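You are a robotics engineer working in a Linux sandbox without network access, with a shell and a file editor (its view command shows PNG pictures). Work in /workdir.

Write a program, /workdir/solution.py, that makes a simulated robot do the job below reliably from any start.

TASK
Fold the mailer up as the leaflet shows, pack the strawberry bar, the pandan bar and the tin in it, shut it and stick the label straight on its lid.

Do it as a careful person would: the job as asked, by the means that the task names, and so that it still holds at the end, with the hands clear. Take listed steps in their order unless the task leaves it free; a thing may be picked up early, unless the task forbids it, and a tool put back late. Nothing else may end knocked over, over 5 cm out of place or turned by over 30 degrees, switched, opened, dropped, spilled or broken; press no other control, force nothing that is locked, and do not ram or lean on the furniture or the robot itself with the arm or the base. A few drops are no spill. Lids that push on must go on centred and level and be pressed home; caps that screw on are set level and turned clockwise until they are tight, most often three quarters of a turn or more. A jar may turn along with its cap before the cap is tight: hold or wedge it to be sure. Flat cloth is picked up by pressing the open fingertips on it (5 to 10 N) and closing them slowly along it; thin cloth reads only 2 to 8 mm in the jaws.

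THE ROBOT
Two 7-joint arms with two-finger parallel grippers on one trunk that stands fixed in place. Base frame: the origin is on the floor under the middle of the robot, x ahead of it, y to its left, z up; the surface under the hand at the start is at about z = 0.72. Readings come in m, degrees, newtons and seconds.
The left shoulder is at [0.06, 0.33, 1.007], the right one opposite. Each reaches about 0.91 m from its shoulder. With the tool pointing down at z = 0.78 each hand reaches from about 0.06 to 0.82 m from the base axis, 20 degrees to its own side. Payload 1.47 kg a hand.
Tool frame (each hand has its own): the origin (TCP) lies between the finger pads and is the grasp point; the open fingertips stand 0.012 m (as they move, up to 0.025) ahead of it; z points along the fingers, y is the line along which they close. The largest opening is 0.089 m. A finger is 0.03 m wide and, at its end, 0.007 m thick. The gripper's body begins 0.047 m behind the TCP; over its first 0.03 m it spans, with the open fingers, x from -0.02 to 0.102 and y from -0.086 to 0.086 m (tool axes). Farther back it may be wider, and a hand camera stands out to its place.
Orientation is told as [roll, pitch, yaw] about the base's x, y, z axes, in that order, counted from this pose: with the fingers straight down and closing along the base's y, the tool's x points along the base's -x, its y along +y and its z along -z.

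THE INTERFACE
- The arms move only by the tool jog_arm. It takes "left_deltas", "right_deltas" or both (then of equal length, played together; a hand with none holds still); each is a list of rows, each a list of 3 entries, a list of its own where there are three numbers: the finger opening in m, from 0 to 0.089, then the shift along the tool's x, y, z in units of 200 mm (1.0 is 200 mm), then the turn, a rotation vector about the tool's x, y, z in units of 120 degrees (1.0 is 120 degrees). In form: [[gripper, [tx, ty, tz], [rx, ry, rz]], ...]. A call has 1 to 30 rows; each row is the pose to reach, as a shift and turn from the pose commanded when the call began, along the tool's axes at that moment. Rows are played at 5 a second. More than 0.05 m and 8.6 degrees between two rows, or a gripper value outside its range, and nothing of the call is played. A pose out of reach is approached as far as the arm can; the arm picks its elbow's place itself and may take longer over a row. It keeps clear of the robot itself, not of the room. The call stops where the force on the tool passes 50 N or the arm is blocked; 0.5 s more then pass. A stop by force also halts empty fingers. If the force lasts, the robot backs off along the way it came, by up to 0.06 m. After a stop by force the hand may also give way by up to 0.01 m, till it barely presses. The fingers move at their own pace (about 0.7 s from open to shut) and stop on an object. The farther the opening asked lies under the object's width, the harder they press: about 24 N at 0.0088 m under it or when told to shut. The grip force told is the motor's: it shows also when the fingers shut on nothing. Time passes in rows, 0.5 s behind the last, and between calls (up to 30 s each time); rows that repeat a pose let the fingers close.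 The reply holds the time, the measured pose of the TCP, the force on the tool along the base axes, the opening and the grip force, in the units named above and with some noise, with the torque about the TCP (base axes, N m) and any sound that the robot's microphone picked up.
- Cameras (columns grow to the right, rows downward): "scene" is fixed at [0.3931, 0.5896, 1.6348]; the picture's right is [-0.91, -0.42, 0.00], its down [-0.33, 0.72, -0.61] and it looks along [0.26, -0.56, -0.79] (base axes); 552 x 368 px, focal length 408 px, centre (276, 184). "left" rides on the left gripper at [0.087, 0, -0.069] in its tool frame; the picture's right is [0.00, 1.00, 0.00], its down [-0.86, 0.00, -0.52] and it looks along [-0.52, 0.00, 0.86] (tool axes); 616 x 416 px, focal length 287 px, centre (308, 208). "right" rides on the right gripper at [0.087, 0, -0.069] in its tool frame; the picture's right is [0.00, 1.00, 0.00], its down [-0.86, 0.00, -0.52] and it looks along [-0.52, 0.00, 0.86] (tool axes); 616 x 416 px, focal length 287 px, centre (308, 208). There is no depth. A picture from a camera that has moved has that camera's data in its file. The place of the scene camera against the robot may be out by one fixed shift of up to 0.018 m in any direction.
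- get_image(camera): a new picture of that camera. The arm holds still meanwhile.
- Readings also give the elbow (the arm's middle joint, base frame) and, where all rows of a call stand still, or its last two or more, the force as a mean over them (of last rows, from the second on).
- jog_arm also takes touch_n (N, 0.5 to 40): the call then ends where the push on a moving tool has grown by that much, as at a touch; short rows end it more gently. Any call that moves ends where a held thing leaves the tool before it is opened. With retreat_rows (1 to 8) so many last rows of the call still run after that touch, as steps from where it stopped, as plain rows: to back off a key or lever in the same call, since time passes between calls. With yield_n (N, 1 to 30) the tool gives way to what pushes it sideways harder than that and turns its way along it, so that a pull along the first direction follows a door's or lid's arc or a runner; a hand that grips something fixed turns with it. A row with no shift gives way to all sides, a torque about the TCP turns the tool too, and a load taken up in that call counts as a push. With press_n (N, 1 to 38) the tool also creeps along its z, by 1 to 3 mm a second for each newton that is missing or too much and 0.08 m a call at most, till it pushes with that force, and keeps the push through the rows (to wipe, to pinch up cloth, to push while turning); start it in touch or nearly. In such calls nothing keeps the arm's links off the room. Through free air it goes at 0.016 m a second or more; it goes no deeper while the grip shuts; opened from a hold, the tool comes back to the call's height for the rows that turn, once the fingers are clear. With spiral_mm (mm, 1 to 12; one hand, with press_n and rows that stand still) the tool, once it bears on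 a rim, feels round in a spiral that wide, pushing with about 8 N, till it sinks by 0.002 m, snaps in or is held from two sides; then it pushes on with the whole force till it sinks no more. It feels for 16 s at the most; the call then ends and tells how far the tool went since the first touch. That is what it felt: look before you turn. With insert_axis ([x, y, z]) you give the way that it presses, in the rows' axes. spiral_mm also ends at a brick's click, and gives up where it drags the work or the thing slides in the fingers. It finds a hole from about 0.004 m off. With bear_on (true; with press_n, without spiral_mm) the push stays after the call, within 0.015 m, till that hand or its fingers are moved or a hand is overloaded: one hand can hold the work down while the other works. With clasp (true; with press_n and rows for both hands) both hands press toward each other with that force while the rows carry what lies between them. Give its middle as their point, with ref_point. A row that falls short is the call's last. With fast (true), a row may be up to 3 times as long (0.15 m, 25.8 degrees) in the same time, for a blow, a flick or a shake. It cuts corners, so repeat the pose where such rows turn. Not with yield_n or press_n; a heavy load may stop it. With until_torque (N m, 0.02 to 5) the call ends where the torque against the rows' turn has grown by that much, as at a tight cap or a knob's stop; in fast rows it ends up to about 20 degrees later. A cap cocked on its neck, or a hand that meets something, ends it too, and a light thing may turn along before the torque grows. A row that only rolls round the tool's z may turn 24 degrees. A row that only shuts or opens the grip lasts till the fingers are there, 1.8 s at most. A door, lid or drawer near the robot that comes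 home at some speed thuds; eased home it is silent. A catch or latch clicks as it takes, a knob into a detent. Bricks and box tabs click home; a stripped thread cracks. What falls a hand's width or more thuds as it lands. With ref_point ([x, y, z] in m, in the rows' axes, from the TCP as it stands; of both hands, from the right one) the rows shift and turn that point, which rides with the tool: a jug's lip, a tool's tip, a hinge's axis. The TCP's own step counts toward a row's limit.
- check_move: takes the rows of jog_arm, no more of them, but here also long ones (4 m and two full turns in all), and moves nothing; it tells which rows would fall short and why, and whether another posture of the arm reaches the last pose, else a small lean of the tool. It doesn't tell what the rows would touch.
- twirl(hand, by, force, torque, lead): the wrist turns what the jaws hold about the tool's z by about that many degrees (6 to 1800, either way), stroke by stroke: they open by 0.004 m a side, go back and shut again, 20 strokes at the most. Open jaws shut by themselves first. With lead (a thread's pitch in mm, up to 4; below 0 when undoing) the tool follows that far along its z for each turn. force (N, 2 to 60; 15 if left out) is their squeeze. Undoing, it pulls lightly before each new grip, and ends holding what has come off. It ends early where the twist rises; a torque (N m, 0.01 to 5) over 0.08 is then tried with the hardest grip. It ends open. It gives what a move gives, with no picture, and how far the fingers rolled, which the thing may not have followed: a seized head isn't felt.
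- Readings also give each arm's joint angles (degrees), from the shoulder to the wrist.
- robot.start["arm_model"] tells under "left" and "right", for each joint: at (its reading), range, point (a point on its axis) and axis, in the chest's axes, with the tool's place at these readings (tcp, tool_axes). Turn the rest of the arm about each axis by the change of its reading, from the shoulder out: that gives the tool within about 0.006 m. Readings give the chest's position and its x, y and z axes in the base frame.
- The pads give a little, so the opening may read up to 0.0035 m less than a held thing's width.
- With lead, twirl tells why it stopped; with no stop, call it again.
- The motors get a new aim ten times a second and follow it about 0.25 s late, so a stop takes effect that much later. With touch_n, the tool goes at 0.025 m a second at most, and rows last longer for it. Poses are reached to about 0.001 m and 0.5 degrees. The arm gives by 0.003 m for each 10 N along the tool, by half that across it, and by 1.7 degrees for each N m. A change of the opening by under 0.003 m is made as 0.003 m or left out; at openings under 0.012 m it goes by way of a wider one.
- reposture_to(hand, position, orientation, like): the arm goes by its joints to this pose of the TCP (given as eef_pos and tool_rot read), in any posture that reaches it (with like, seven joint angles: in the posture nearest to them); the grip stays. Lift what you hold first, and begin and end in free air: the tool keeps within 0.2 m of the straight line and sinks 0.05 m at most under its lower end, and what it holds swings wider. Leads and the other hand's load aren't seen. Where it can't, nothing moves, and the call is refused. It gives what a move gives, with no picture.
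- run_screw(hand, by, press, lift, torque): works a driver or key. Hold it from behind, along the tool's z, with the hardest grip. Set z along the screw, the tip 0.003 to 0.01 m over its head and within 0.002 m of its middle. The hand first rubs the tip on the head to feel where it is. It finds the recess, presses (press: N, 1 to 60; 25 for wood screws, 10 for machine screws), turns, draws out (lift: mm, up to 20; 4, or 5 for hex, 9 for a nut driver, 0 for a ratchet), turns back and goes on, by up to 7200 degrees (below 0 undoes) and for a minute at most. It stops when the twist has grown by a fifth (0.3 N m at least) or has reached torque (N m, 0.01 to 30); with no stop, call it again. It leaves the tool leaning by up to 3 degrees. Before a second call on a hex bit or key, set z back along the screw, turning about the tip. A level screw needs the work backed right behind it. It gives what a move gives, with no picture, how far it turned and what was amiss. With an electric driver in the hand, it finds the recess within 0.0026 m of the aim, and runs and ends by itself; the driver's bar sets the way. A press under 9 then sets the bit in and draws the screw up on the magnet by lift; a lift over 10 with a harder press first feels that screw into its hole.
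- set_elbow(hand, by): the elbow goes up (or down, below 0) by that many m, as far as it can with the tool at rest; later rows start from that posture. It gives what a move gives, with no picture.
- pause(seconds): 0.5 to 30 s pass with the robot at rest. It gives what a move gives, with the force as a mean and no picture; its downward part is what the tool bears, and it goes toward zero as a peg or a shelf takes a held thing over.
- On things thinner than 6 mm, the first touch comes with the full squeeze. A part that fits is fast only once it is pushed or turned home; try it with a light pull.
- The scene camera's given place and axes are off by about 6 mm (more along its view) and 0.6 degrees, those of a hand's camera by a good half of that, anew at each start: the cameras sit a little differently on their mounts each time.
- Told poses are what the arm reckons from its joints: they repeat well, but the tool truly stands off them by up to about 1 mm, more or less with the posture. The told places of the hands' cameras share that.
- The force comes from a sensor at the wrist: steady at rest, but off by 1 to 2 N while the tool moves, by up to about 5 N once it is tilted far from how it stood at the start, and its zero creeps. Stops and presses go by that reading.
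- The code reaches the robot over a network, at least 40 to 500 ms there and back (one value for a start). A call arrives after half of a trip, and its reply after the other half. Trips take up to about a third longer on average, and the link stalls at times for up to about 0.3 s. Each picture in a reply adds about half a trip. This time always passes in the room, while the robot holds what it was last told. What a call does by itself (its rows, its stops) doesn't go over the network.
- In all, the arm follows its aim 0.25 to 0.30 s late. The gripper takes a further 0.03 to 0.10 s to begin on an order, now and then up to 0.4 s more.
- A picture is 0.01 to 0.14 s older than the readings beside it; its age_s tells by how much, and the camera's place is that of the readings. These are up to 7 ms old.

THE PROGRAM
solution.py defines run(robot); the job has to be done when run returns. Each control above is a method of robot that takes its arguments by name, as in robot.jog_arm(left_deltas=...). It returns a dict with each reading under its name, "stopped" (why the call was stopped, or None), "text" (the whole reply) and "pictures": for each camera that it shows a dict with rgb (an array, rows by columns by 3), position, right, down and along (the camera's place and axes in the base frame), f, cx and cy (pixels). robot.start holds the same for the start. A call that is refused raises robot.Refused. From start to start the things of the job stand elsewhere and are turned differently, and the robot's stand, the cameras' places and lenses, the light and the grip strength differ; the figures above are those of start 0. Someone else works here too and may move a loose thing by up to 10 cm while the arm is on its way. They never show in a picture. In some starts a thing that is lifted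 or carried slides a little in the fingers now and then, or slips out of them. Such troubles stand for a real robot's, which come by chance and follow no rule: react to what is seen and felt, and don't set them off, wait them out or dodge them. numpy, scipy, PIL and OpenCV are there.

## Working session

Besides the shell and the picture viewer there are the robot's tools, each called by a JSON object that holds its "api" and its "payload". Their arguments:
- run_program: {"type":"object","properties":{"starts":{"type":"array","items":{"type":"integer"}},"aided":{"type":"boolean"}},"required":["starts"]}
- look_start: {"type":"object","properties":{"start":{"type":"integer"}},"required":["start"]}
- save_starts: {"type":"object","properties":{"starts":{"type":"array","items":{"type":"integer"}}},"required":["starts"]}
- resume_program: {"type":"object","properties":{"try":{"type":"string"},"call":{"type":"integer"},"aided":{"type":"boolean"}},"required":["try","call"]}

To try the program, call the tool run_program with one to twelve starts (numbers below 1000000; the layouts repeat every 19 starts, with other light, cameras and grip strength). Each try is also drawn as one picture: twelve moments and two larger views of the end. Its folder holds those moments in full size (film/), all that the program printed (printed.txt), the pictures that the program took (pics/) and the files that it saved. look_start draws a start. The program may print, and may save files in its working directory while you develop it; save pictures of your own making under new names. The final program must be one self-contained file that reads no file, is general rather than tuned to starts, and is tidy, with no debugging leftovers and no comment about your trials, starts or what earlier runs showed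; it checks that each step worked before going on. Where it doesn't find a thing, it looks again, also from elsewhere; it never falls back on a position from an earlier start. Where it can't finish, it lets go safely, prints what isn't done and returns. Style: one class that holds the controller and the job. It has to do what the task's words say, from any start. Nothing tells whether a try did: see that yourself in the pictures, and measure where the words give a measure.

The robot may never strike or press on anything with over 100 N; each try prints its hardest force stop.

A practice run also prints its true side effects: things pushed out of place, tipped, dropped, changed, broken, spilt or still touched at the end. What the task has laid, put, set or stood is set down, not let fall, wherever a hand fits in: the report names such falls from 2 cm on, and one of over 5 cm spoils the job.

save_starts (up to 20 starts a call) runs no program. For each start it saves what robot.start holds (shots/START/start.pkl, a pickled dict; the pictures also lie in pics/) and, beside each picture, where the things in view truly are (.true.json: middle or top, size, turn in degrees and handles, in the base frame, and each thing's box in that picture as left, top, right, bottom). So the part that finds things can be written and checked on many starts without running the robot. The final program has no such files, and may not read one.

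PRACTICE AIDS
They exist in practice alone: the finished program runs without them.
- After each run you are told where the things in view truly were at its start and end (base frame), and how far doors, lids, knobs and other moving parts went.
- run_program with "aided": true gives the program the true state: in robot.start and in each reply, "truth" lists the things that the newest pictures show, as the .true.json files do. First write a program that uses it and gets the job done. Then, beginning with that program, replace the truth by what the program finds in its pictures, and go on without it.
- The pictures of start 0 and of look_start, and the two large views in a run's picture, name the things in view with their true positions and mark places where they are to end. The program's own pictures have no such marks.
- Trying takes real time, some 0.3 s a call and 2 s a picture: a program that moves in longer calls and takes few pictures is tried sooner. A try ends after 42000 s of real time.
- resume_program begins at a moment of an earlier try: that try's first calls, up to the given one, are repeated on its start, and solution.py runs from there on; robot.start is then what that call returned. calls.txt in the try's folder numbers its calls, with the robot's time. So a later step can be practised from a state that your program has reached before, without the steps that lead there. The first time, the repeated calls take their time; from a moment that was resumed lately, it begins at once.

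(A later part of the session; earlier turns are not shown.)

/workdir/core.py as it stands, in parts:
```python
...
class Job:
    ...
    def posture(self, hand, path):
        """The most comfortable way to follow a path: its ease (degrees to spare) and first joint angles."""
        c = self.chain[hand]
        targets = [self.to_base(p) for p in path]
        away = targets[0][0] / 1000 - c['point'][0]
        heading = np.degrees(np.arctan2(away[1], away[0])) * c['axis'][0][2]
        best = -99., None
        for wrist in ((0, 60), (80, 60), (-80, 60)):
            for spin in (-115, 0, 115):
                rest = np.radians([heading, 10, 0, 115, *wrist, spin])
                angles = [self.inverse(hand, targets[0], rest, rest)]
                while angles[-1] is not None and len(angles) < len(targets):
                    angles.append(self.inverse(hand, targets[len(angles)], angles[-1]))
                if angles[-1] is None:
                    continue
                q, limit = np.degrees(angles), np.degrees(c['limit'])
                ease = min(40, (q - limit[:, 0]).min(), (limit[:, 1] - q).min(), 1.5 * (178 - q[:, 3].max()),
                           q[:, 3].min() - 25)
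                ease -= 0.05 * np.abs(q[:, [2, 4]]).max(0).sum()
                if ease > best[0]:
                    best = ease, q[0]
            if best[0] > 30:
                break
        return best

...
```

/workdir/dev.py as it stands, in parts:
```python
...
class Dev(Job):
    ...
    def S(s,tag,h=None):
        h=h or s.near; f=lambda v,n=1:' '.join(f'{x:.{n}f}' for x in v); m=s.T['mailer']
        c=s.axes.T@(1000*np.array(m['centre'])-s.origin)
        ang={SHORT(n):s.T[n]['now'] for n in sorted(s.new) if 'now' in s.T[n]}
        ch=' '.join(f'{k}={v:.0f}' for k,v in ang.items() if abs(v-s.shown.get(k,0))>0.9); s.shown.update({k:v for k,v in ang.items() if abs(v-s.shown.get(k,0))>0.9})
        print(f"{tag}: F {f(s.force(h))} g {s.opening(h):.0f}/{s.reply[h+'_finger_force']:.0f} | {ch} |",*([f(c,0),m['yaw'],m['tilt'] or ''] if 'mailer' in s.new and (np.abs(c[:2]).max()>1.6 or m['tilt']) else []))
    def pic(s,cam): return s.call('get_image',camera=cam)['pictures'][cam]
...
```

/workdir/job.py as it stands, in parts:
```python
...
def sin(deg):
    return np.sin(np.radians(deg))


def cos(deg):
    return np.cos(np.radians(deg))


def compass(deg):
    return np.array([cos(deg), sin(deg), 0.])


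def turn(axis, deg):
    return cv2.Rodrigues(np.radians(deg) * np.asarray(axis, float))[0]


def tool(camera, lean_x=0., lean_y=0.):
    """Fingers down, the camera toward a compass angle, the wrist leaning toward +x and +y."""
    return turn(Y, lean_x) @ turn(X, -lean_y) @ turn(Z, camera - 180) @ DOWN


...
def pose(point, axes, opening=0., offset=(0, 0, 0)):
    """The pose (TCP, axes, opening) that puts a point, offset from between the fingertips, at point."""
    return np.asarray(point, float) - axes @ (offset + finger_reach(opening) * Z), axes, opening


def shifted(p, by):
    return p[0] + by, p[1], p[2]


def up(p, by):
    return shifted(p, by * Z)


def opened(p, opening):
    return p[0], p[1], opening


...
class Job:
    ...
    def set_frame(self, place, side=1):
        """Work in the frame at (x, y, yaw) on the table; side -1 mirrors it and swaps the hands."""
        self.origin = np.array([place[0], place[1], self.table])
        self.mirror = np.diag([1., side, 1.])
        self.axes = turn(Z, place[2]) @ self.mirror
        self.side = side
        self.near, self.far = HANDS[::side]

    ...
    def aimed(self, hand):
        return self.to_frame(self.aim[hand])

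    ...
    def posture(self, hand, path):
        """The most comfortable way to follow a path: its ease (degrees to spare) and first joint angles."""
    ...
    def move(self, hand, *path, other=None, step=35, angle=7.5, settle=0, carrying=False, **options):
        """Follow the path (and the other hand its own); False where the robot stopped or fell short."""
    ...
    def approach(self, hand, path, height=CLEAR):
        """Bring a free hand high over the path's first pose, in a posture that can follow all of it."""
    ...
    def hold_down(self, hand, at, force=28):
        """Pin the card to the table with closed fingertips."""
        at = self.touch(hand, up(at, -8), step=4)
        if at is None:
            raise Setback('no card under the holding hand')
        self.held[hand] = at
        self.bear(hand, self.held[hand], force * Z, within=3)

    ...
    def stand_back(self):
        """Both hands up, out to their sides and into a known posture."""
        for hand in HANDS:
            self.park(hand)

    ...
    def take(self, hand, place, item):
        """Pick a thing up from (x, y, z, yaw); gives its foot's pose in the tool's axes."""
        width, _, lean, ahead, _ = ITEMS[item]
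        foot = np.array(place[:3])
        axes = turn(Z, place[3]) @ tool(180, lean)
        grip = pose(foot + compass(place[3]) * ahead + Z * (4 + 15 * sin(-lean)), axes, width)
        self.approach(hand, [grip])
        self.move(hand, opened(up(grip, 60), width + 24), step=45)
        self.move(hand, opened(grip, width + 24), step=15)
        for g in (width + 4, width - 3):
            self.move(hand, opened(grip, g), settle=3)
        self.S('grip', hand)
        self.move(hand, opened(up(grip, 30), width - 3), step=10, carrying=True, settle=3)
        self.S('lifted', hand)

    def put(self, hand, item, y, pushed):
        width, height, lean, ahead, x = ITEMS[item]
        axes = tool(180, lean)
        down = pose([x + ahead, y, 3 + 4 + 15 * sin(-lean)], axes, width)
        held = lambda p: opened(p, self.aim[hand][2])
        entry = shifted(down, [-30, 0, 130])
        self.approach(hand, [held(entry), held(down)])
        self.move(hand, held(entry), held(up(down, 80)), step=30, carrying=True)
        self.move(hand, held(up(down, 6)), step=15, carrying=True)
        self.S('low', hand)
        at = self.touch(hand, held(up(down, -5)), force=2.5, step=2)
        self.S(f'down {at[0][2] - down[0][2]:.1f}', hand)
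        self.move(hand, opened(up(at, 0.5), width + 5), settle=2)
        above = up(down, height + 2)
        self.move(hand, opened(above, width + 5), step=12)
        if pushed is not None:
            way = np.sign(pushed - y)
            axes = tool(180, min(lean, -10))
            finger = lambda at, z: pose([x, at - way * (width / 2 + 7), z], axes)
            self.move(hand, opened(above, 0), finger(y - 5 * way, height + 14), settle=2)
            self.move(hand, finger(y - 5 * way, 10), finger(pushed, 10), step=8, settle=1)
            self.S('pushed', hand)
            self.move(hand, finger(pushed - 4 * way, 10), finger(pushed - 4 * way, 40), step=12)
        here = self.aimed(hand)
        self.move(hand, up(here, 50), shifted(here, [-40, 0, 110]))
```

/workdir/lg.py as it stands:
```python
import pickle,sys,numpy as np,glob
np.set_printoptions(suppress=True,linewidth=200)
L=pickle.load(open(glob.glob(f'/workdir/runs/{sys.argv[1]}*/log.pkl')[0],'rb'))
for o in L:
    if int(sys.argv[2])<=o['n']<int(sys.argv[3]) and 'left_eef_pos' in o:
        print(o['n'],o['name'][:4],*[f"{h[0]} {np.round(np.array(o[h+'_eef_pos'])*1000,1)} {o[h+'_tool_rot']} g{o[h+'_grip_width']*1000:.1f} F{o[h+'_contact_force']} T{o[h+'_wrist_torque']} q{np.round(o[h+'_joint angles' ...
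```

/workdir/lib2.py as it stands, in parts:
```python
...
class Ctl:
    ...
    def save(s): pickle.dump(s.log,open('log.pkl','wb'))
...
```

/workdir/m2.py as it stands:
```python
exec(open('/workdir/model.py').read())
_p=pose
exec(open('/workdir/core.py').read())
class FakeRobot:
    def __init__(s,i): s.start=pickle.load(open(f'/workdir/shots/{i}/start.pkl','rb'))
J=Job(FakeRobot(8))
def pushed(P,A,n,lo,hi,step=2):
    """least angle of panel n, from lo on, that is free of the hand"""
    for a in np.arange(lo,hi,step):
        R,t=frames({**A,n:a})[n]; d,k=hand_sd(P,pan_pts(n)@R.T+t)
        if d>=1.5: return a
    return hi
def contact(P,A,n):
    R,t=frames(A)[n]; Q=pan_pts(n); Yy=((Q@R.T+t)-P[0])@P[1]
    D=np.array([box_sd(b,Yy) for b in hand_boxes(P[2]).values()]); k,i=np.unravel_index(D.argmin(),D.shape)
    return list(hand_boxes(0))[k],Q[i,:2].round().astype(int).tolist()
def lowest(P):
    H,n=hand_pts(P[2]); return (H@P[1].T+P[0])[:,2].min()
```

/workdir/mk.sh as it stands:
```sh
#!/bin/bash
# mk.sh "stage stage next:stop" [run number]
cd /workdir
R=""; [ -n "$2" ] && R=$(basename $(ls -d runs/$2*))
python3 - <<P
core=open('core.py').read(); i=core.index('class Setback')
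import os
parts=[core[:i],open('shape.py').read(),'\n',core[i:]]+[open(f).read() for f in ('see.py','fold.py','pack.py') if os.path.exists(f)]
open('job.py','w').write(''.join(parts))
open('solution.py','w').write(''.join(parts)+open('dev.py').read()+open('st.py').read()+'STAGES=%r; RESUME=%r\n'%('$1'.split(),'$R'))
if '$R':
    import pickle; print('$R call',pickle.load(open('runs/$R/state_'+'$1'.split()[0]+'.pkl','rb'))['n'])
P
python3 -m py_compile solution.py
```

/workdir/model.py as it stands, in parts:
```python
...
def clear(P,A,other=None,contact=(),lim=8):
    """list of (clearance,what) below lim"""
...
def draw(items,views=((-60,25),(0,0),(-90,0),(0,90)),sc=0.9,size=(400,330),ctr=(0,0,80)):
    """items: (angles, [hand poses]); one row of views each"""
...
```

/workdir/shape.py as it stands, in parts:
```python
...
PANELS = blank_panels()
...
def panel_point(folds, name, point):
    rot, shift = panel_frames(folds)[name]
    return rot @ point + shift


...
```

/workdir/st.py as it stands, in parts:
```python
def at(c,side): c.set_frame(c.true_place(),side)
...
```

View /workdir/v/a.png

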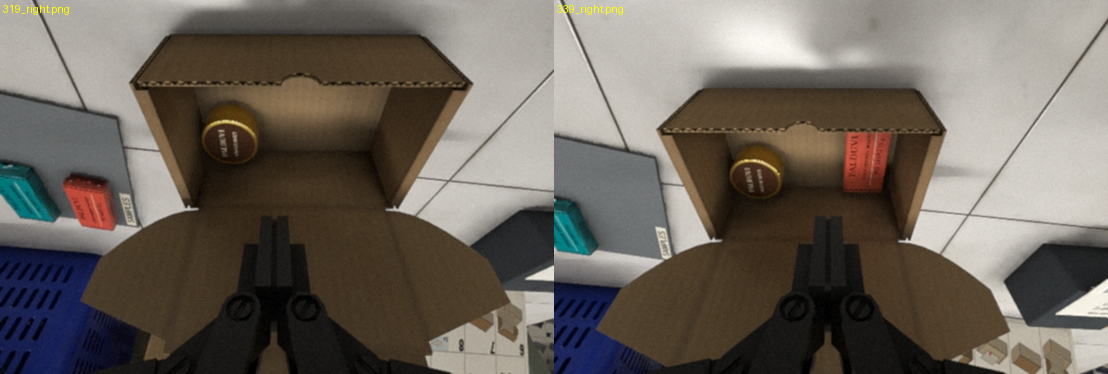

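```bash
cd /workdir && cat > t5.py <<'E'
exec(open('m2.py').read()); exec(open('shape.py').read())
BOX={'front':90,'back':90,'Lbe':90,'Lfe':90,'Rbe':90,'Rfe':90,'Lo':90,'Lt':90,'Li':90,'Ro':90,'Rt':90,'Ri':90}
hold=pose([56.4,-35,205],tool(-90,0,-8),3)
def wing(w,r,z,cam,lx,ly,off=7):
    n=np.array([cos(w),sin(w),0]); e=np.array([-sin(w),cos(w),0])
    return pose(np.array([56.4,81.8,z])+r*e+n*off,tool(cam,lx,ly))
for w in (-10,0,30,60,90,120,140,156):
    best=[]
    for cam in (60,90):
      for lx in range(-50,21,10):
        for ly in range(0,51,10):
            if abs(lx)+ly>70: continue
            P=wing(w,50,140,cam,lx,ly,off=12 if w<150 else 12)
            a=pushed(P,BOX,'Lw',w-5,178)
            A={**BOX,'Lw':a}; k=contact(P,A,'Lw')
            c=clear(P,A,hold,contact=('Lw',),lim=40); m=min([x[0] for x in c]+[40])
            if k[0][:3]=='tip': best.append((m-0.15*np.hypot(lx,ly),m,cam,lx,ly,a,k,c[:2]))
    best.sort(reverse=True)
    print(w); [print('   ',b[1:]) for b in best[:4]]
E
time python3 t5.py
```

```text
-10
0
    (19, 60, 20, 10, np.int64(1), ('tip-', [200, 124]), [(19, 'lnk-/Lw'), (34, 'tip+/lid')])
30
    (26, 60, 20, 30, np.int64(33), ('tip-', [206, 130]), [(26, 'lnk-/Lw'), (36, 'tip+/lid')])
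    (26, 60, 20, 40, np.int64(33), ('tip-', [206, 130]), [(26, 'lnk-/Lw'), (37, 'tip+/lid')])
    (23, 60, 20, 20, np.int64(33), ('tip-', [206, 130]), [(23, 'lnk-/Lw'), (33, 'fin+/lid')])
    (22, 60, 10, 20, np.int64(37), ('tip-', [200, 130]), [(22, 'lnk-/Lw'), (33, 'lnk+/lid')])
60
    (33, 60, 20, 50, np.int64(61), ('tip-', [206, 136]), [(33, 'lnk-/Lw'), (40, 'fin+/lid')])
    (31, 90, 10, 50, np.int64(61), ('tip-', [206, 130]), [(31, 'lnk-/Lw'), (37, 'tip+/lid')])
    (31, 60, 10, 50, np.int64(61), ('tip-', [206, 136]), [(31, 'lnk-/Lw')])
    (31, 90, 20, 50, np.int64(59), ('tip-', [206, 130]), [(31, 'lnk-/Lw'), (36, 'tip+/lid')])
90
    (33, 90, -20, 50, np.int64(91), ('tip+', [206, 136]), [(33, 'lnk+/Lw')])
    (31, 90, -10, 50, np.int64(91), ('tip+', [206, 130]), [(31, 'lnk+/Lw')])
    (30, 90, -20, 40, np.int64(93), ('tip+', [206, 130]), [(30, 'lnk+/Lw')])
    (31, 60, -20, 50, np.int64(89), ('tip+', [206, 136]), [(31, 'lnk+/Lw'), (38, 'tip+/lid')])
120
    (29, 90, -40, 30, np.int64(119), ('tip+', [200, 142]), [(29, 'lnk+/Lw'), (38, 'tip+/lid')])
    (29, 60, -40, 30, np.int64(119), ('tip+', [200, 142]), [(29, 'lnk+/Lw'), (34, 'tip+/lid')])
    (28, 90, -30, 40, np.int64(121), ('tip+', [206, 136]), [(28, 'lnk+/Lw'), (33, 'knu+/tuck')])
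    (27, 90, -40, 20, np.int64(121), ('tip+', [200, 142]), [(27, 'lnk+/Lw'), (39, 'tip+/lid')])
140
    (31, 90, -50, 20, np.int64(139), ('tip+', [200, 142]), [(31, 'lnk+/Lw'), (32, 'tip+/lid')])
    (28, 90, -40, 10, np.int64(143), ('tip+', [200, 142]), [(28, 'lnk+/Lw'), (33, 'tip+/lid')])
    (29, 90, -50, 10, np.int64(141), ('tip+', [200, 142]), [(29, 'lnk+/Lw'), (34, 'tip+/lid')])
    (29, 60, -50, 20, np.int64(137), ('tip+', [197, 148]), [(29, 'tip+/lid'), (30, 'lnk+/Lw')])
156
    (25, 90, -40, 0, np.int64(155), ('tip+', [200, 142]), [(25, 'tip+/lid'), (26, 'knu+/tuck')])
    (26, 90, -50, 0, np.int64(155), ('tip+', [200, 142]), [(26, 'tip+/lid'), (28, 'lnk+/Lw')])
    (23, 90, -40, 10, np.int64(155), ('tip+', [200, 142]), [(23, 'tip+/lid'), (24, 'knu+/tuck')])
    (24, 90, -50, 10, np.int64(153), ('tip+', [200, 142]), [(24, 'tip+/lid'), (29, 'lnk+/Lw')])
real	0m10.873s
user	0m10.929s
sys	0m0.084s
```

```bash
cd /workdir && cat >> shape.py <<'E'

# Sweeping a lid wing: fold angle, the hand's lean toward x and toward y.
WING_SWEEP = [(-22, 18, 25), (0, 18, 27), (30, 15, 35), (60, 5, 42), (90, -15, 40), (120, -32, 25), (140, -40, 12),
              (156, -42, 3)]


def against(point, normal, axes):
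    """Closed fingertips set against a face, over a point of it."""
    return pose(point + normal * (np.abs(normal @ axes) @ [15.5, 6.5, 0]), axes)


def on_lid(lid, name, reach, y=0., tuck=0., height=0.):
    """A point of the lid's or the tuck flap's outer face, reach from its hinge, with the box folded up."""
    return panel_point({'back': 90, 'lid': lid, 'tuck': tuck}, name, (PANELS[name][1][0] + reach, y, height))
E
cat >> pack.py <<'E'

    # ---- shutting

    def tuck_grip(self, y, camera, lid=0., tuck=0., opening=0.):
        return pose(on_lid(lid, 'tuck', 22, y, tuck, 1.5), turn(Y, -lid - tuck) @ tool(camera, 0, y / 4), opening)

    def fold_wing(self, peak):
        near, far = self.near, self.far

        def sweep(angle):
            lean = [np.interp(angle, *np.array(WING_SWEEP).T[[0, i]]) for i in (1, 2)]
            point = panel_point({'back': 90, 'left wing': angle}, 'left wing', (198, 134, 0))
            return against(point, compass(angle), tool(90, *lean))

        path = [sweep(angle) for angle in np.r_[-22:peak - 10:15, peak]]
        start = shifted(path[0], [0, 25, 60])
        grip = self.tuck_grip(-35, -90)
        self.approach(near, [start, *path[::4], path[-1]])
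        self.approach(far, [grip, self.tuck_grip(-35, -90, -12, 70)])
        self.move(far, opened(up(grip, 60), 60), opened(grip, 60), step=25)
        self.move(far, grip, settle=2)
        self.S('held', far)
        self.move(near, start, path[0], step=30)
        self.move(near, *path[1:5], step=10)
        self.S('38')
        self.move(near, *path[5:-1], step=10)
        self.S('140')
        self.move(near, path[-1], step=5, settle=25)
        self.S('peak')
        self.move(near, *path[-2:4:-1], shifted(path[5], [0, 50, 50]), step=15)
        self.S('rest')

    def let_go_tuck(self):
        here = opened(self.aimed(self.far), 50)
        self.move(self.far, here, settle=1)
        self.move(self.far, shifted(here, -75 * here[1][:, 2]))

    def steady_box(self):
        """The near hand bears on its side wall, clear of the wing's way."""
        pin = pose([0, 101.5, 74.5], tool(90, 0, 28))
        self.approach(self.near, [pin])
        self.move(self.near, shifted(pin, [0, 30, 60]), up(pin, 8), step=45)
        self.hold_down(self.near, pin, 24)

    def shut_lid(self):
        near, far = self.near, self.far
        self.steady_box()
        self.move(far, *(self.tuck_grip(-35, -90, -tuck / 6, tuck) for tuck in range(10, 71, 10)), step=12, settle=15)
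        self.S('tuck 70', far)
        self.move(far, *(self.tuck_grip(-35, -90, -tuck / 12, tuck) for tuck in (58, 45)), step=12)
        self.let_go_tuck()
        self.S('tuck rest', far)

    def astride(self, lid, tuck, reach, tilt, opening=None):
        """The front finger's tip on the tuck flap and, unless an opening is given, the other's on the lid."""
        axes = tool(-90, -tilt)
        front = on_lid(lid, 'tuck', reach, -10, tuck)
        if opening is None:
            normal = np.array([cos(lid), 0, sin(lid)])
            opening = (on_lid(lid, 'lid', 0) - front) @ normal / cos(lid - tilt)
        thick = np.interp(lid + tuck - tilt, (80, 100), (6.5, 0))
        return pose(front, axes, opening, (0, opening / 2 + thick, 0))

    def tuck_in(self):
        near, far = self.near, self.far
        bend = [self.astride(0, tuck, np.interp(tuck, (35, 112), (54, 44)), 0, 80) for tuck in (15, *range(35, 113, 11))]
        swing = [self.astride(lid, 114, 42, 0.45 * lid) for lid in range(0, 63, 6)]
        self.approach(far, [bend[0], bend[-1], swing[-1]])
        self.move(far, up(bend[0], 30), bend[0], step=30)
        self.move(far, *bend[1:5], step=6)
        self.S('68', far)
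        self.move(far, *bend[5:], step=6)
        self.S('112', far)
        self.move(far, *(self.astride(0, 113, 43, 0, g) for g in (70, 60, 50)), swing[0], step=6)
        self.S('astride', far)
        self.move(far, *swing[1:4], step=8)
        self.S('18', far)
        self.move(far, *swing[4:7], step=8)
        self.S('36', far)
        self.pic('scene')
        self.move(far, *swing[7:], step=8)
        self.S('60', far)
        self.pic('scene')
E
python3 - <<'E'
s=open('/workdir/pack.py').read()
s=s.replace("""        foot = np.array(place[:3])
        axes = turn(Z, place[3]) @ tool(180, lean)
        grip = pose(foot + compass(place[3]) * ahead + Z * (4 + 15 * sin(-lean)), axes, width)
""","""        grips = [pose(place[:3] + compass(yaw) * ahead + Z * (4 + 15 * sin(-lean)), turn(Z, yaw) @ tool(180, lean), width)
                 for yaw in (place[3], place[3] + 180)]
        grip = max(grips, key=lambda p: self.posture(hand, [up(p, 200), p])[0])
""")
s=s.replace("force=2.5, step=2)\n","force=5, step=2) or down\n")
s=s.replace("""            axes = tool(180, min(lean, -10))
            finger = lambda at, z: pose([x, at - way * (width / 2 + 7), z], axes)
""","""            finger = lambda at, z: pose([x, at - way * (width / 2 + 7.5), z], tool(180, min(lean, -10), -0.3 * (at - y)))
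""")
open('/workdir/pack.py','w').write(s)
E
cat >> st.py <<'E'
def st_wing1(c): at(c,1); c.fold_wing(156); c.let_go_tuck(); c.stand_back(); c.pic('scene'); c.S('wing')
def st_wing2(c): at(c,-1); c.fold_wing(156)
def st_tuck(c): c.shut_lid()
def st_lid(c): c.tuck_in()
E
cat > t6.py <<'E'
exec(open('m2.py').read()); exec(open('job.py').read()); J=Job(FakeRobot(8))
BOX={'front':90,'back':90,'Lbe':90,'Lfe':90,'Rbe':90,'Rfe':90,'Lo':90,'Lt':90,'Li':90,'Ro':90,'Rt':90,'Ri':90,'Lw':92,'Rw':92}
pin = pose([0, 101.5, 74.5], tool(90, 0, 28))
it=[]
for lid,tuck,P in [(-12,70,J.tuck_grip(-35,-90,-12,70)),(0,35,J.astride(0,35,54,0,80)),(0,114,J.astride(0,114,42,0)),(30,114,J.astride(30,114,42,13.5)),(60,114,J.astride(60,114,42,27))]:
    A={**BOX,'lid':lid,'tuck':tuck}; print(lid,tuck,round(P[2]),clear(P,A,pin,lim=10),clear(pin,A)); it.append((A,[P,pin]))
draw(it[::2],views=((-60,25),(90,0),(0,0)),sc=0.7,ctr=(0,0,150))
E
./mk.sh "bar2 wing1 wing2 tuck next:stop" 046; python3 t6.py
```

```text
046_start8 call 287
-12 70 0 [(-2, 'fin-/tuck')] [(0, 'tip+/Lo'), (0, 'tip+/Lt'), (4, 'tip+/Li')]
0 35 80 [(0, 'tip+/tuck')] [(0, 'tip+/Lo'), (0, 'tip+/Lt'), (4, 'tip+/Li')]
0 114 40 [(0, 'fin-/lid'), (0, 'fin-/tuck')] [(0, 'tip+/Lo'), (0, 'tip+/Lt'), (4, 'tip+/Li')]
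30 114 42 [(0, 'tip+/tuck'), (0, 'tip-/lid')] [(0, 'tip+/Lo'), (0, 'tip+/Lt'), (4, 'tip+/Li'), (6, 'tip-/Lw')]
60 114 48 [(0, 'tip+/tuck'), (1, 'tip-/lid')] [(0, 'tip+/Lo'), (0, 'tip+/Lt'), (4, 'tip+/Li'), (5, 'tip+/Lw')]
```

View /workdir/v/a.png

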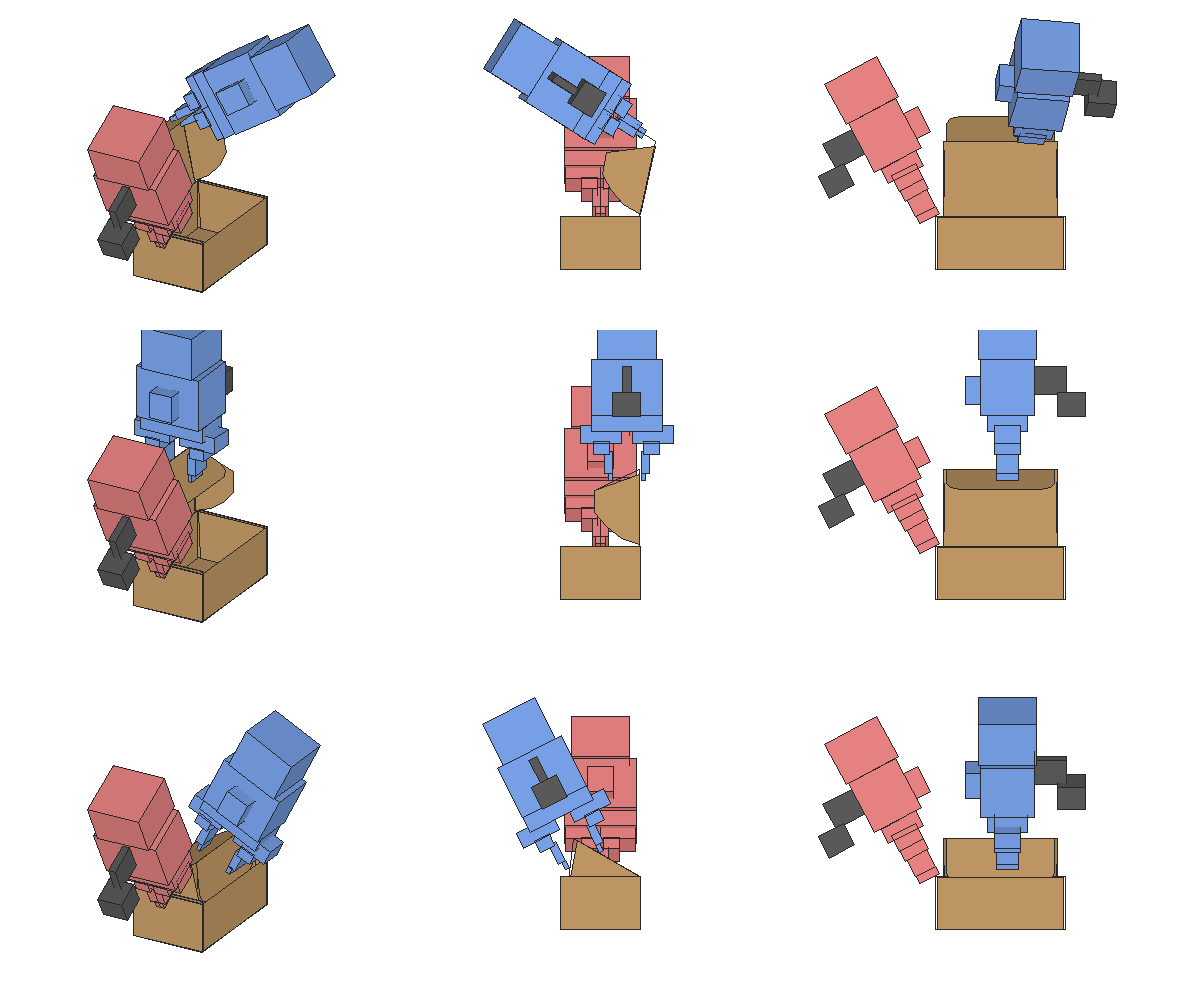

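```bash
cd /workdir && ./mk.sh "bar2 wing1 wing2 tuck lid next:stop" 046
```

```text
046_start8 call 287
```

{"api": "resume_program", "payload": {"try": "046_start8", "call": 287, "aided": true}}

```text
start 8: the program ran to its end; ended at 629 s after 36 calls; force stops 1, the hardest at 50 N; side effects: none; picture: runs/047_start8/film.png
truly, at the start (base frame, m): mailer middle [0.415, 0.062, 0.721], turned -90.0 degrees; strawberry bar middle [0.591, -0.286, 0.735], turned 170.0 degrees; mailer inside top [0.419, 0.062, 0.723], turned -90.0 degrees; pandan bar middle [0.58, -0.359, 0.735], turned 173.0 degrees; tin middle [0.479, -0.305, 0.738], turned 172.0 degrees; label middle [0.549, 0.342, 0.795], turned -88.0 degrees; mailer left back ear middle [0.508, 0.177, 0.721], turned to 0.0 degrees (shut 90.0, open 0.0); mailer left lid wing middle [0.601, 0.171, 0.721], turned to 0.0 degrees (shut 90.0, open 0.0); mailer back wall middle [0.509, 0.061, 0.721], turned to -0.0 degrees (shut 90.0, open 0.0); mailer left outer wall middle [0.415, 0.193, 0.721], turned to -0.0 degrees (shut 90.0, open 0.0); mailer left wall top middle [0.416, 0.234, 0.721], turned to 0.0 degrees (shut 90.0, open 0.0); mailer lid middle [0.601, 0.061, 0.721], turned to -0.0 degrees (shut 90.0, open 0.0); label feeder middle [0.586, 0.343, 0.757], turned -88.0 degrees; mailer left inner wall middle [0.416, 0.274, 0.721], turned to 0.0 degrees (shut 90.0, open 0.0); mailer left front ear middle [0.323, 0.178, 0.721], turned to -0.0 degrees (shut 90.0, open 0.0); mailer tuck flap middle [0.69, 0.06, 0.721], turned to -0.0 degrees (shut 90.0, open 0.0)
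truly, at the end (base frame, m): mailer middle [0.422, -0.06, 0.721], turned -82.0 degrees; strawberry bar middle [0.422, -0.049, 0.732], turned -172.0 degrees; mailer inside top [0.426, -0.06, 0.723], turned -82.0 degrees; pandan bar middle [0.426, -0.059, 0.75], turned 8.0 degrees; tin middle [0.456, -0.114, 0.735], turned -173.0 degrees; label middle [0.549, 0.342, 0.795], turned -88.0 degrees; mailer tuck flap middle [0.478, -0.052, 0.94], turned to -0.4 degrees (shut 90.0, open 0.0); mailer right lid wing middle [0.494, -0.161, 0.851], turned to 0.0 degrees (shut 90.0, open 0.0); near empty carton flap middle [0.779, -0.135, 1.004], turned to 212.0 degrees (shut 0.0, open 190.0); mailer lid middle [0.478, -0.052, 0.851], turned to 0.6 degrees (shut 90.0, open 0.0); mailer right wall top middle [0.435, -0.15, 0.797], turned to 88.9 degrees (shut 90.0, open 0.0); mailer right outer wall middle [0.436, -0.153, 0.759], turned to 89.6 degrees (shut 90.0, open 0.0); mailer right inner wall middle [0.435, -0.146, 0.76], turned to 90.5 degrees (shut 90.0, open 0.0); mailer left lid wing middle [0.439, 0.025, 0.851], turned to 90.8 degrees (shut 90.0, open 0.0); mailer right front ear middle [0.404, -0.154, 0.758], turned to 89.5 degrees (shut 90.0, open 0.0); mailer back wall middle [0.478, -0.052, 0.759], turned to 89.8 degrees (shut 90.0, open 0.0)
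truly, parts that move: mailer left back ear turns from 90 (shut) to 0 (open) degrees: 0 at the start, 0 to 0 on the way, 0 at the end; mailer left lid wing turns from 90 (shut) to 0 (open) degrees: 0 at the start, -0.5 to 155 on the way, 90.8 at the end; mailer back wall turns from 90 (shut) to 0 (open) degrees: -0 at the start, -0 to 89.8 on the way, 89.8 at the end; mailer left outer wall turns from 90 (shut) to 0 (open) degrees: -0 at the start, -0 to 89.7 on the way, 89.7 at the end; mailer left wall top turns from 90 (shut) to 0 (open) degrees: 0 at the start, 0 to 93.8 on the way, 93.8 at the end; mailer lid turns from 90 (shut) to 0 (open) degrees: -0 at the start, -0.9 to 1 on the way, 0.6 at the end; mailer left inner wall turns from 90 (shut) to 0 (open) degrees: 0 at the start, 0 to 85.7 on the way, 85.7 at the end; mailer left front ear turns from 90 (shut) to 0 (open) degrees: -0 at the start, -0 to -0 on the way, -0 at the end
== bar2 @287 t=551
grip: F -0.4 -0.1 0.5 g 42/18 |  | 422 -60 1 -82.0 
lifted: F -0.1 -0.2 0.1 g 42/18 |  | 422 -60 1 -82.0 
low: F -2.0 -1.1 15.4 g 42/15 |  |
down 13.7: F -0.6 -0.8 1.7 g 42/15 |  |
pan [ 4.  0. 30.] 0 t0: F -0.2 -0.2 0.1 g 47/0 |  |
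tin [ 26. -58.  15.] -2 t0; str [ 2. 11. 12.] 0 t0; pan [ 4.  0. 30.] 0 t0
== wing1 @305 t=584
  ease right 13 [ 21  -1   4 105   9  73 105]
held: F 0.1 -0.1 0.3 g 3/24 | lid=1 |
38: F 2.7 1.8 0.2 g 0/21 | Lw=30 lid=-0 | -3 -2 2 -81.0 
140: F -0.2 2.7 -0.3 g 0/21 | Lw=142 | -2 -1 2 -82.0 
peak: F -0.3 2.1 0.3 g 0/21 | Lw=155 |
rest: F 0.1 1.4 0.3 g 0/21 | Lw=91 |
wing: F -0.1 0.4 0.6 g 0/22 |  |
== wing2 @322 t=626
SETBACK the left arm cannot reach its work
```

```bash
cd /workdir && cat > t7.py <<'E'
exec(open('m2.py').read()); exec(open('job.py').read()); J=Job(FakeRobot(8))
for cam,sg in ((-90,9),(-90,30),(-90,45),(90,30)):
  for tau in (40,58):
    out=[]
    for y,yaw in ((-60,8),(0,0),(60,-8)):
        for x in (350,420,490,560):
            J.set_frame((x,y,yaw),-1)
            P=lambda l,t:pose(on_lid(l,'tuck',22,-35,t,1.5),turn(Y,-l-t)@tool(cam,0,-sg))
            p=[up(P(0,0),100),P(0,0),P(-6,6+tau/2),P(-12,12+tau)]
            out.append(round(J.posture('left',p)[0]))
        out.append('|')
    print(cam,sg,tau,*out)
E
time python3 t7.py
```

```text
-90 9 40 -4 -99 -99 12 | 3 -99 0 31 | 15 25 34 39 |
-90 9 58 -99 -99 -99 -4 | -4 -99 -99 -3 | 2 12 29 38 |
-90 30 40 18 32 37 37 | 15 34 34 35 | 20 31 35 35 |
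-90 30 58 12 28 37 37 | 7 -99 -4 10 | 11 23 31 33 |
-90 45 40 9 24 33 33 | 22 32 34 34 | 18 31 35 35 |
-90 45 58 -99 -99 3 13 | 13 23 31 33 | 11 23 34 34 |
90 30 40 18 32 37 37 | 15 -9 1 17 | 15 2 5 11 |
90 30 58 12 28 37 37 | 7 -10 -99 -10 | -2 -10 -99 -99 |
real	0m3.725s
user	0m3.813s
sys	0m0.052s
```

```bash
cd /workdir && python3 - <<'E'
s=open('pack.py').read()
s=s.replace("tool(camera, 0, y / 4), opening)","tool(camera, 0, -30), opening)")
s=s.replace("self.tuck_grip(-35, -90, -12, 70)])","self.tuck_grip(-35, -90, -8, 32), self.tuck_grip(-35, -90, -16, 64)])")
s=s.replace("-tuck / 6, tuck) for tuck in range(10, 71, 10))","-tuck / 4, tuck) for tuck in range(8, 65, 8))")
s=s.replace("-tuck / 12, tuck) for tuck in (58, 45))","lid, tuck) for lid, tuck in ((-7, 52), (2, 40)))")
s=s.replace("self.move(far, opened(up(grip, 60), 60), opened(grip, 60), step=25)","self.move(far, opened(up(grip, 70), 60), opened(grip, 60), step=25)")
open('pack.py','w').write(s)
s=open('core.py').read()
s=s.replace("""        for wrist in ((0, 60), (80, 60), (-80, 60)):
            for spin in (-115, 0, 115):
                rest = np.radians([heading, 10, 0, 115, *wrist, spin])""","""        for elbow, wrist in ((0, 0), (0, 80), (0, -80), (40, 60), (-40, -60), (40, -60), (-40, 60)):
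            for spin in (-115, 0, 115):
                rest = np.radians([heading - elbow, 10, elbow, 115, wrist, 60, spin])""")
open('core.py','w').write(s)
E
./mk.sh "wing2 tuck lid next:stop" 047; time python3 t7.py
```

```text
047_start8 call 322
-90 9 40 1 -99 20 27 | 21 21 13 31 | 15 25 34 39 |
-90 9 58 -4 -99 0 27 | 12 8 -5 31 | 7 16 29 38 |
-90 30 40 22 32 37 37 | 23 34 34 35 | 20 31 35 35 |
-90 30 58 21 28 37 37 | 12 15 -2 35 | 11 23 31 33 |
-90 45 40 23 24 33 33 | 22 32 34 34 | 18 31 35 35 |
-90 45 58 11 2 4 33 | 13 23 31 33 | 11 23 34 34 |
90 30 40 24 32 37 37 | 21 24 2 35 | 15 26 5 36 |
90 30 58 21 28 37 37 | 10 15 -10 35 | 6 18 -10 36 |
real	0m7.219s
user	0m7.380s
sys	0m0.036s
```

{"api": "resume_program", "payload": {"try": "047_start8", "call": 322, "aided": true}}

```text
start 8: the program ran to its end; ended at 692 s after 32 calls; force stops 0; side effects: mailer lid is still touched; mailer right side is still touched; picture: runs/048_start8/film.png
truly, at the start (base frame, m): mailer middle [0.415, 0.062, 0.721], turned -90.0 degrees; strawberry bar middle [0.591, -0.286, 0.735], turned 170.0 degrees; mailer inside top [0.419, 0.062, 0.723], turned -90.0 degrees; pandan bar middle [0.58, -0.359, 0.735], turned 173.0 degrees; tin middle [0.479, -0.305, 0.738], turned 172.0 degrees; label middle [0.549, 0.342, 0.795], turned -88.0 degrees; mailer left back ear middle [0.508, 0.177, 0.721], turned to 0.0 degrees (shut 90.0, open 0.0); mailer left lid wing middle [0.601, 0.171, 0.721], turned to 0.0 degrees (shut 90.0, open 0.0); mailer back wall middle [0.509, 0.061, 0.721], turned to -0.0 degrees (shut 90.0, open 0.0); mailer left outer wall middle [0.415, 0.193, 0.721], turned to -0.0 degrees (shut 90.0, open 0.0); mailer left wall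 top middle [0.416, 0.234, 0.721], turned to 0.0 degrees (shut 90.0, open 0.0); mailer lid middle [0.601, 0.061, 0.721], turned to -0.0 degrees (shut 90.0, open 0.0); label feeder middle [0.586, 0.343, 0.757], turned -88.0 degrees; mailer left inner wall middle [0.416, 0.274, 0.721], turned to 0.0 degrees (shut 90.0, open 0.0); mailer left front ear middle [0.323, 0.178, 0.721], turned to -0.0 degrees (shut 90.0, open 0.0); mailer tuck flap middle [0.69, 0.06, 0.721], turned to -0.0 degrees (shut 90.0, open 0.0)
truly, at the end (base frame, m): pandan bar middle [0.551, -0.271, 0.735], turned -138.0 degrees; label middle [0.549, 0.342, 0.795], turned -88.0 degrees; mailer right wall top middle [0.437, -0.145, 0.797], turned to 88.9 degrees (shut 90.0, open 0.0); mailer right lid wing middle [0.435, -0.138, 0.774], turned to 89.2 degrees (shut 90.0, open 0.0); mailer lid middle [0.426, -0.056, 0.802], turned to 83.3 degrees (shut 90.0, open 0.0); mailer right outer wall middle [0.438, -0.149, 0.759], turned to 89.8 degrees (shut 90.0, open 0.0); mailer tuck flap middle [0.342, -0.067, 0.793], turned to 31.3 degrees (shut 90.0, open 0.0); mailer front wall middle [0.369, -0.063, 0.759], turned to 89.5 degrees (shut 90.0, open 0.0); mailer left wall top middle [0.414, 0.034, 0.796], turned to 93.7 degrees (shut 90.0, open 0.0); mailer left lid wing middle [0.414, 0.025, 0.774], turned to 90.4 degrees (shut 90.0, open 0.0); mailer left outer wall middle [0.414, 0.037, 0.759], turned to 89.7 degrees (shut 90.0, open 0.0); sample board middle [0.547, -0.31, 0.723], turned 172.0 degrees; near empty carton flap middle [0.779, -0.135, 1.004], turned to 212.0 degrees (shut 0.0, open 190.0)
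truly, parts that move: mailer left back ear turns from 90 (shut) to 0 (open) degrees: 0 at the start, 0 to 0 on the way, 0 at the end; mailer left lid wing turns from 90 (shut) to 0 (open) degrees: 0 at the start, -0.5 to 154.6 on the way, 90.4 at the end; mailer back wall turns from 90 (shut) to 0 (open) degrees: -0 at the start, -0 to 91 on the way, 91 at the end; mailer left outer wall turns from 90 (shut) to 0 (open) degrees: -0 at the start, -0 to 89.7 on the way, 89.7 at the end; mailer left wall top turns from 90 (shut) to 0 (open) degrees: 0 at the start, 0 to 93.8 on the way, 93.7 at the end; mailer lid turns from 90 (shut) to 0 (open) degrees: -0 at the start, -6.9 to 83.3 on the way, 83.3 at the end; mailer left inner wall turns from 90 (shut) to 0 (open) degrees: 0 at the start, 0 to 85.7 on the way, 85.7 at the end; mailer left front ear turns from 90 (shut) to 0 (open) degrees: -0 at the start, -0 to -0 on the way, -0 at the end
== wing2 @322 t=624
held: F 0.2 -1.5 0.4 g 3/25 |  |
38: F 2.2 0.9 0.7 g 0/22 | Rw=30 | -3 -0 2 -83.0 
140: F -0.3 0.9 -0.8 g 0/22 | Rw=142 | -2 -0 2 -82.0 
peak: F -0.6 0.2 -0.4 g 0/22 | Rw=154 |
rest: F -0.5 0.7 0.2 g 0/22 | back=90 Rw=90 |
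== tuck @332 t=653
tuck 70: F -0.5 -7.5 6.9 g 3/25 | back=86 lid=-7 | 6 -3 2 -83.0 1
tuck rest: F 1.0 -2.2 0.1 g 50/0 | back=90 lid=1 | 5 -3 1 -83.0 
== lid @343 t=674
  ease left 8 [ 71  27 -45  74  19  86 126]
68: F 0.6 -0.2 2.2 g 80/0 | lid=10 | 5 -3 1 -83.0 
112: F 1.2 -0.4 2.2 g 80/0 | lid=27 | 5 -3 1 -83.0 
astride: F 1.9 -1.0 0.6 g 40/0 | lid=26 | 5 -3 2 -83.0 
18: F 2.0 -1.1 2.0 g 41/0 | lid=41 | 5 -3 1 -83.0 
36: F 1.7 -0.2 1.7 g 44/0 | lid=59 | 5 -3 1 -83.0 
60: F 1.3 -1.0 2.0 g 46/0 | lid=83 Rw=89 tuck=31 | 5 -3 1 -83.0 
== next @354 t=692
```

```bash
cd /workdir && ls runs/048*/film; python3 - <<'E'
from PIL import Image
import glob
fs=sorted(glob.glob('runs/048*/film/*'))[-8:]
W=Image.new('RGB',(1200,720))
for i,f in enumerate(fs[:6]):
    im=Image.open(f); s=im.width/552
    W.paste(im.crop((int(230*s),int(70*s),int(450*s),int(268*s))).resize((400,360),Image.LANCZOS),(400*(i%3),360*(i//3)))
W.save('v/a.png'); print(fs,im.size)
E
```

```text
00_551s.png
01_582s.png
02_582s.png
03_612s.png
04_624s.png
05_624s.png
06_658s.png
07_658s.png
08_690s.png
09_692s.png
10_692s.png
11_692s.png
['runs/048_start8/film/04_624s.png', 'runs/048_start8/film/05_624s.png', 'runs/048_start8/film/06_658s.png', 'runs/048_start8/film/07_658s.png', 'runs/048_start8/film/08_690s.png', 'runs/048_start8/film/09_692s.png', 'runs/048_start8/film/10_692s.png', 'runs/048_start8/film/11_692s.png'] (640, 400)
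```

View /workdir/v/a.png

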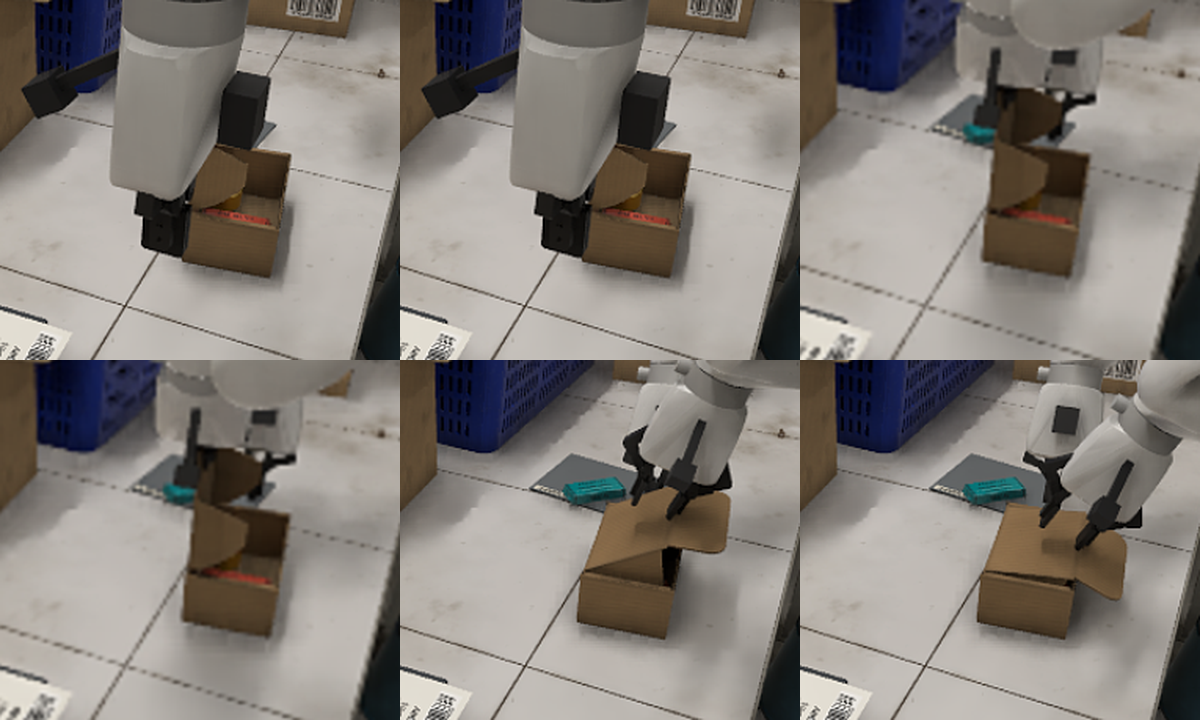

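```bash
cd /workdir && cat > t7.py <<'E'
exec(open('m2.py').read()); exec(open('job.py').read()); J=Job(FakeRobot(8))
BOX={'front':90,'back':90,'Lbe':90,'Lfe':90,'Rbe':90,'Rfe':90,'Lo':90,'Lt':90,'Li':90,'Ro':90,'Rt':90,'Ri':90,'Lw':92,'Rw':92}
for cam,sg,r,yy in ((-90,45,38,-30),(-90,60,44,-52),(90,60,44,-52),(-90,75,48,-56),(90,75,48,-56)):
    P=lambda l,t:pose(on_lid(l,'tuck',r,yy,t,1.5),turn(Y,-l-t)@tool(cam,0,-sg),3)
    print(cam,sg,[(t,clear(P(-8,t),{**BOX,'lid':-8,'tuck':t},contact=('tuck',),lim=6)[:1]) for t in (0,90,100,105,110)])
    out=[]
    for y,yaw in ((-60,8),(0,0),(60,-8)):
        for x in (350,420,490,560):
            J.set_frame((x,y,yaw),-1)
            p=[up(P(0,0),80),P(0,0),P(-3,35),P(-6,70),P(-8,102)]
            out.append(round(J.posture('left',p)[0]))
        out.append('|')
    print('    ',*out)
E
time python3 t7.py
```

```text
-90 45 [(0, [(4, 'lnk-/tuck')]), (90, [(-2, 'knu+/Rw')]), (100, [(-8, 'knu+/Rw')]), (105, [(-11, 'knu+/Rw')]), (110, [(-14, 'knu+/Rw')])]
     -4 -99 -99 14 | -8 9 14 24 | -2 12 25 33 |
-90 60 [(0, []), (90, [(2, 'lnk+/Rw')]), (100, [(-2, 'fin+/Rw')]), (105, [(-5, 'fin+/Rw')]), (110, [(-7, 'fin+/Rw')])]
     -1 12 18 24 | 3 16 28 33 | 9 22 34 34 |
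90 60 [(0, []), (90, [(2, 'lnk-/Rw')]), (100, [(-2, 'fin-/Rw')]), (105, [(-5, 'fin-/Rw')]), (110, [(-7, 'fin-/Rw')])]
     -7 9 5 5 | -2 9 18 -5 | 14 11 3 -5 |
-90 75 [(0, []), (90, [(4, 'fin+/Rw')]), (100, [(-2, 'fin+/Rw')]), (105, [(-6, 'fin+/Rw')]), (110, [(-7, 'fin+/Rw')])]
     8 20 33 34 | 12 26 34 34 | 21 35 35 35 |
90 75 [(0, []), (90, [(4, 'fin-/Rw')]), (100, [(-2, 'fin-/Rw')]), (105, [(-6, 'fin-/Rw')]), (110, [(-7, 'fin-/Rw')])]
     6 18 -4 26 | -4 -9 -99 8 | 10 -99 -6 -5 |
real	0m8.047s
user	0m7.731s
sys	0m0.148s
```

```bash
cd /workdir && python3 lg.py 048 332 344 right | cut -c1-130;python3 lg.py 048 337 344 left | cut -c1-130
```

```text
332 jog_ r [ 473.6 -245.8  931.5] [9.4, -39.8, 91.9] g0.0 F[-0.4, -0.8, 0.2] T[0.07, 0.0, -0.03] q[ 13   5 -21 122  40  77  59]
333 jog_ r [ 473.1 -245.1 1049.7] [9.4, -39.8, 91.8] g0.0 F[-0.3, -0.6, 0.0] T[0.07, 0.0, -0.02] q[ 12  -2 -21 111  36  90  70]
334 repo r [ 437.3 -171.9 1049.8] [-0.1, -27.9, 98.1] g0.0 F[-0.3, -0.6, 0.0] T[0.07, -0.01, -0.01] q[ 11 -16  -3 124  28  74  82]
335 jog_ r [ 437.5 -172.1  825. ] [-0.1, -27.9, 98.1] g0.0 F[-0.2, -0.6, 0.0] T[0.09, -0.01, 0.0] q[ 14   4  -2 141  44  42  59]
336 jog_ r [ 437.8 -172.7  814.8] [-0.1, -27.9, 98.1] g0.0 F[0.0, -1.1, 0.6] T[0.07, -0.01, 0.0] q[ 13   5  -1 141  46  41  57]
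337 jog_ r [ 437.5 -173.1  814. ] [-1.0, -28.6, 98.5] g0.0 F[0.5, -0.3, 17.7] T[0.41, 0.01, -0.03] q[ 13   5  -1 142  47  41  55]
338 jog_ r [ 437.5 -173.5  813.6] [-1.3, -28.9, 98.6] g0.0 F[-0.2, -1.1, 23.9] T[0.51, 0.05, 0.02] q[ 13   5  -1 142  48  41  54]
339 jog_ r [ 437.3 -172.7  812. ] [-1.2, -28.8, 98.5] g0.0 F[1.5, -0.3, 20.0] T[0.52, 0.0, -0.05] q[ 13   5  -1 142  48  40  54]
340 jog_ r [ 437.3 -172.8  812. ] [-1.2, -28.8, 98.5] g0.0 F[1.4, -0.5, 19.9] T[0.53, 0.0, -0.04] q[ 13   5  -1 142  48  40  54]
341 jog_ r [ 437.3 -173.   812. ] [-1.2, -28.8, 98.5] g0.0 F[1.2, -0.9, 20.4] T[0.53, -0.01, -0.04] q[ 13   5  -1 142  48  40  54]
342 jog_ r [ 437.2 -172.9  811.6] [-1.2, -28.8, 98.5] g0.0 F[1.4, -0.3, 19.3] T[0.51, 0.01, -0.05] q[ 13   5  -1 142  48  40  54]
343 jog_ r [ 437.2 -173.   811.5] [-1.2, -28.8, 98.5] g0.0 F[1.2, -0.8, 19.4] T[0.52, -0.01, -0.05] q[ 13   5  -1 142  48  40  54]
337 jog_ l [471.   -5.6 949.6] [-0.1, -29.8, -81.8] g2.9 F[0.3, 1.5, 0.3] T[-0.19, 0.01, 0.0] q[ 30   2   3 126  37  38 105]
338 jog_ l [471.   -5.6 949.5] [-0.1, -29.8, -81.8] g2.9 F[0.2, 1.6, 0.3] T[-0.2, 0.0, 0.01] q[ 30   2   3 126  37  38 105]
339 jog_ l [469.1  -3.9 933.7] [52.4, -19.4, -105.8] g3.3 F[-1.6, 7.5, 7.2] T[-0.09, 0.09, -0.7] q[-66 -13 109 152   8 -29 125]
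340 jog_ l [469.2  -3.9 933.6] [52.4, -19.4, -105.8] g3.3 F[-1.5, 7.4, 6.9] T[-0.1, 0.08, -0.69] q[-66 -13 109 152   8 -29 125]
341 jog_ l [439.3  -8.1 938.9] [46.3, -21.2, -103.3] g3.3 F[-0.2, 6.1, 2.6] T[0.13, 0.15, -0.37] q[-29  -8  79 152  24 -20 113]
342 jog_ l [439.1  -8.2 938.9] [46.3, -21.0, -103.1] g49.9 F[0.4, 2.6, 0.3] T[-0.24, 0.06, -0.24] q[-29  -9  80 152  25 -20 113]
343 jog_ l [389.7  21.2 987.5] [46.2, -21.8, -103.0] g49.9 F[0.7, 2.3, 0.1] T[-0.24, 0.07, -0.24] q[ 17 -26  35 161  23  -7 118]
```

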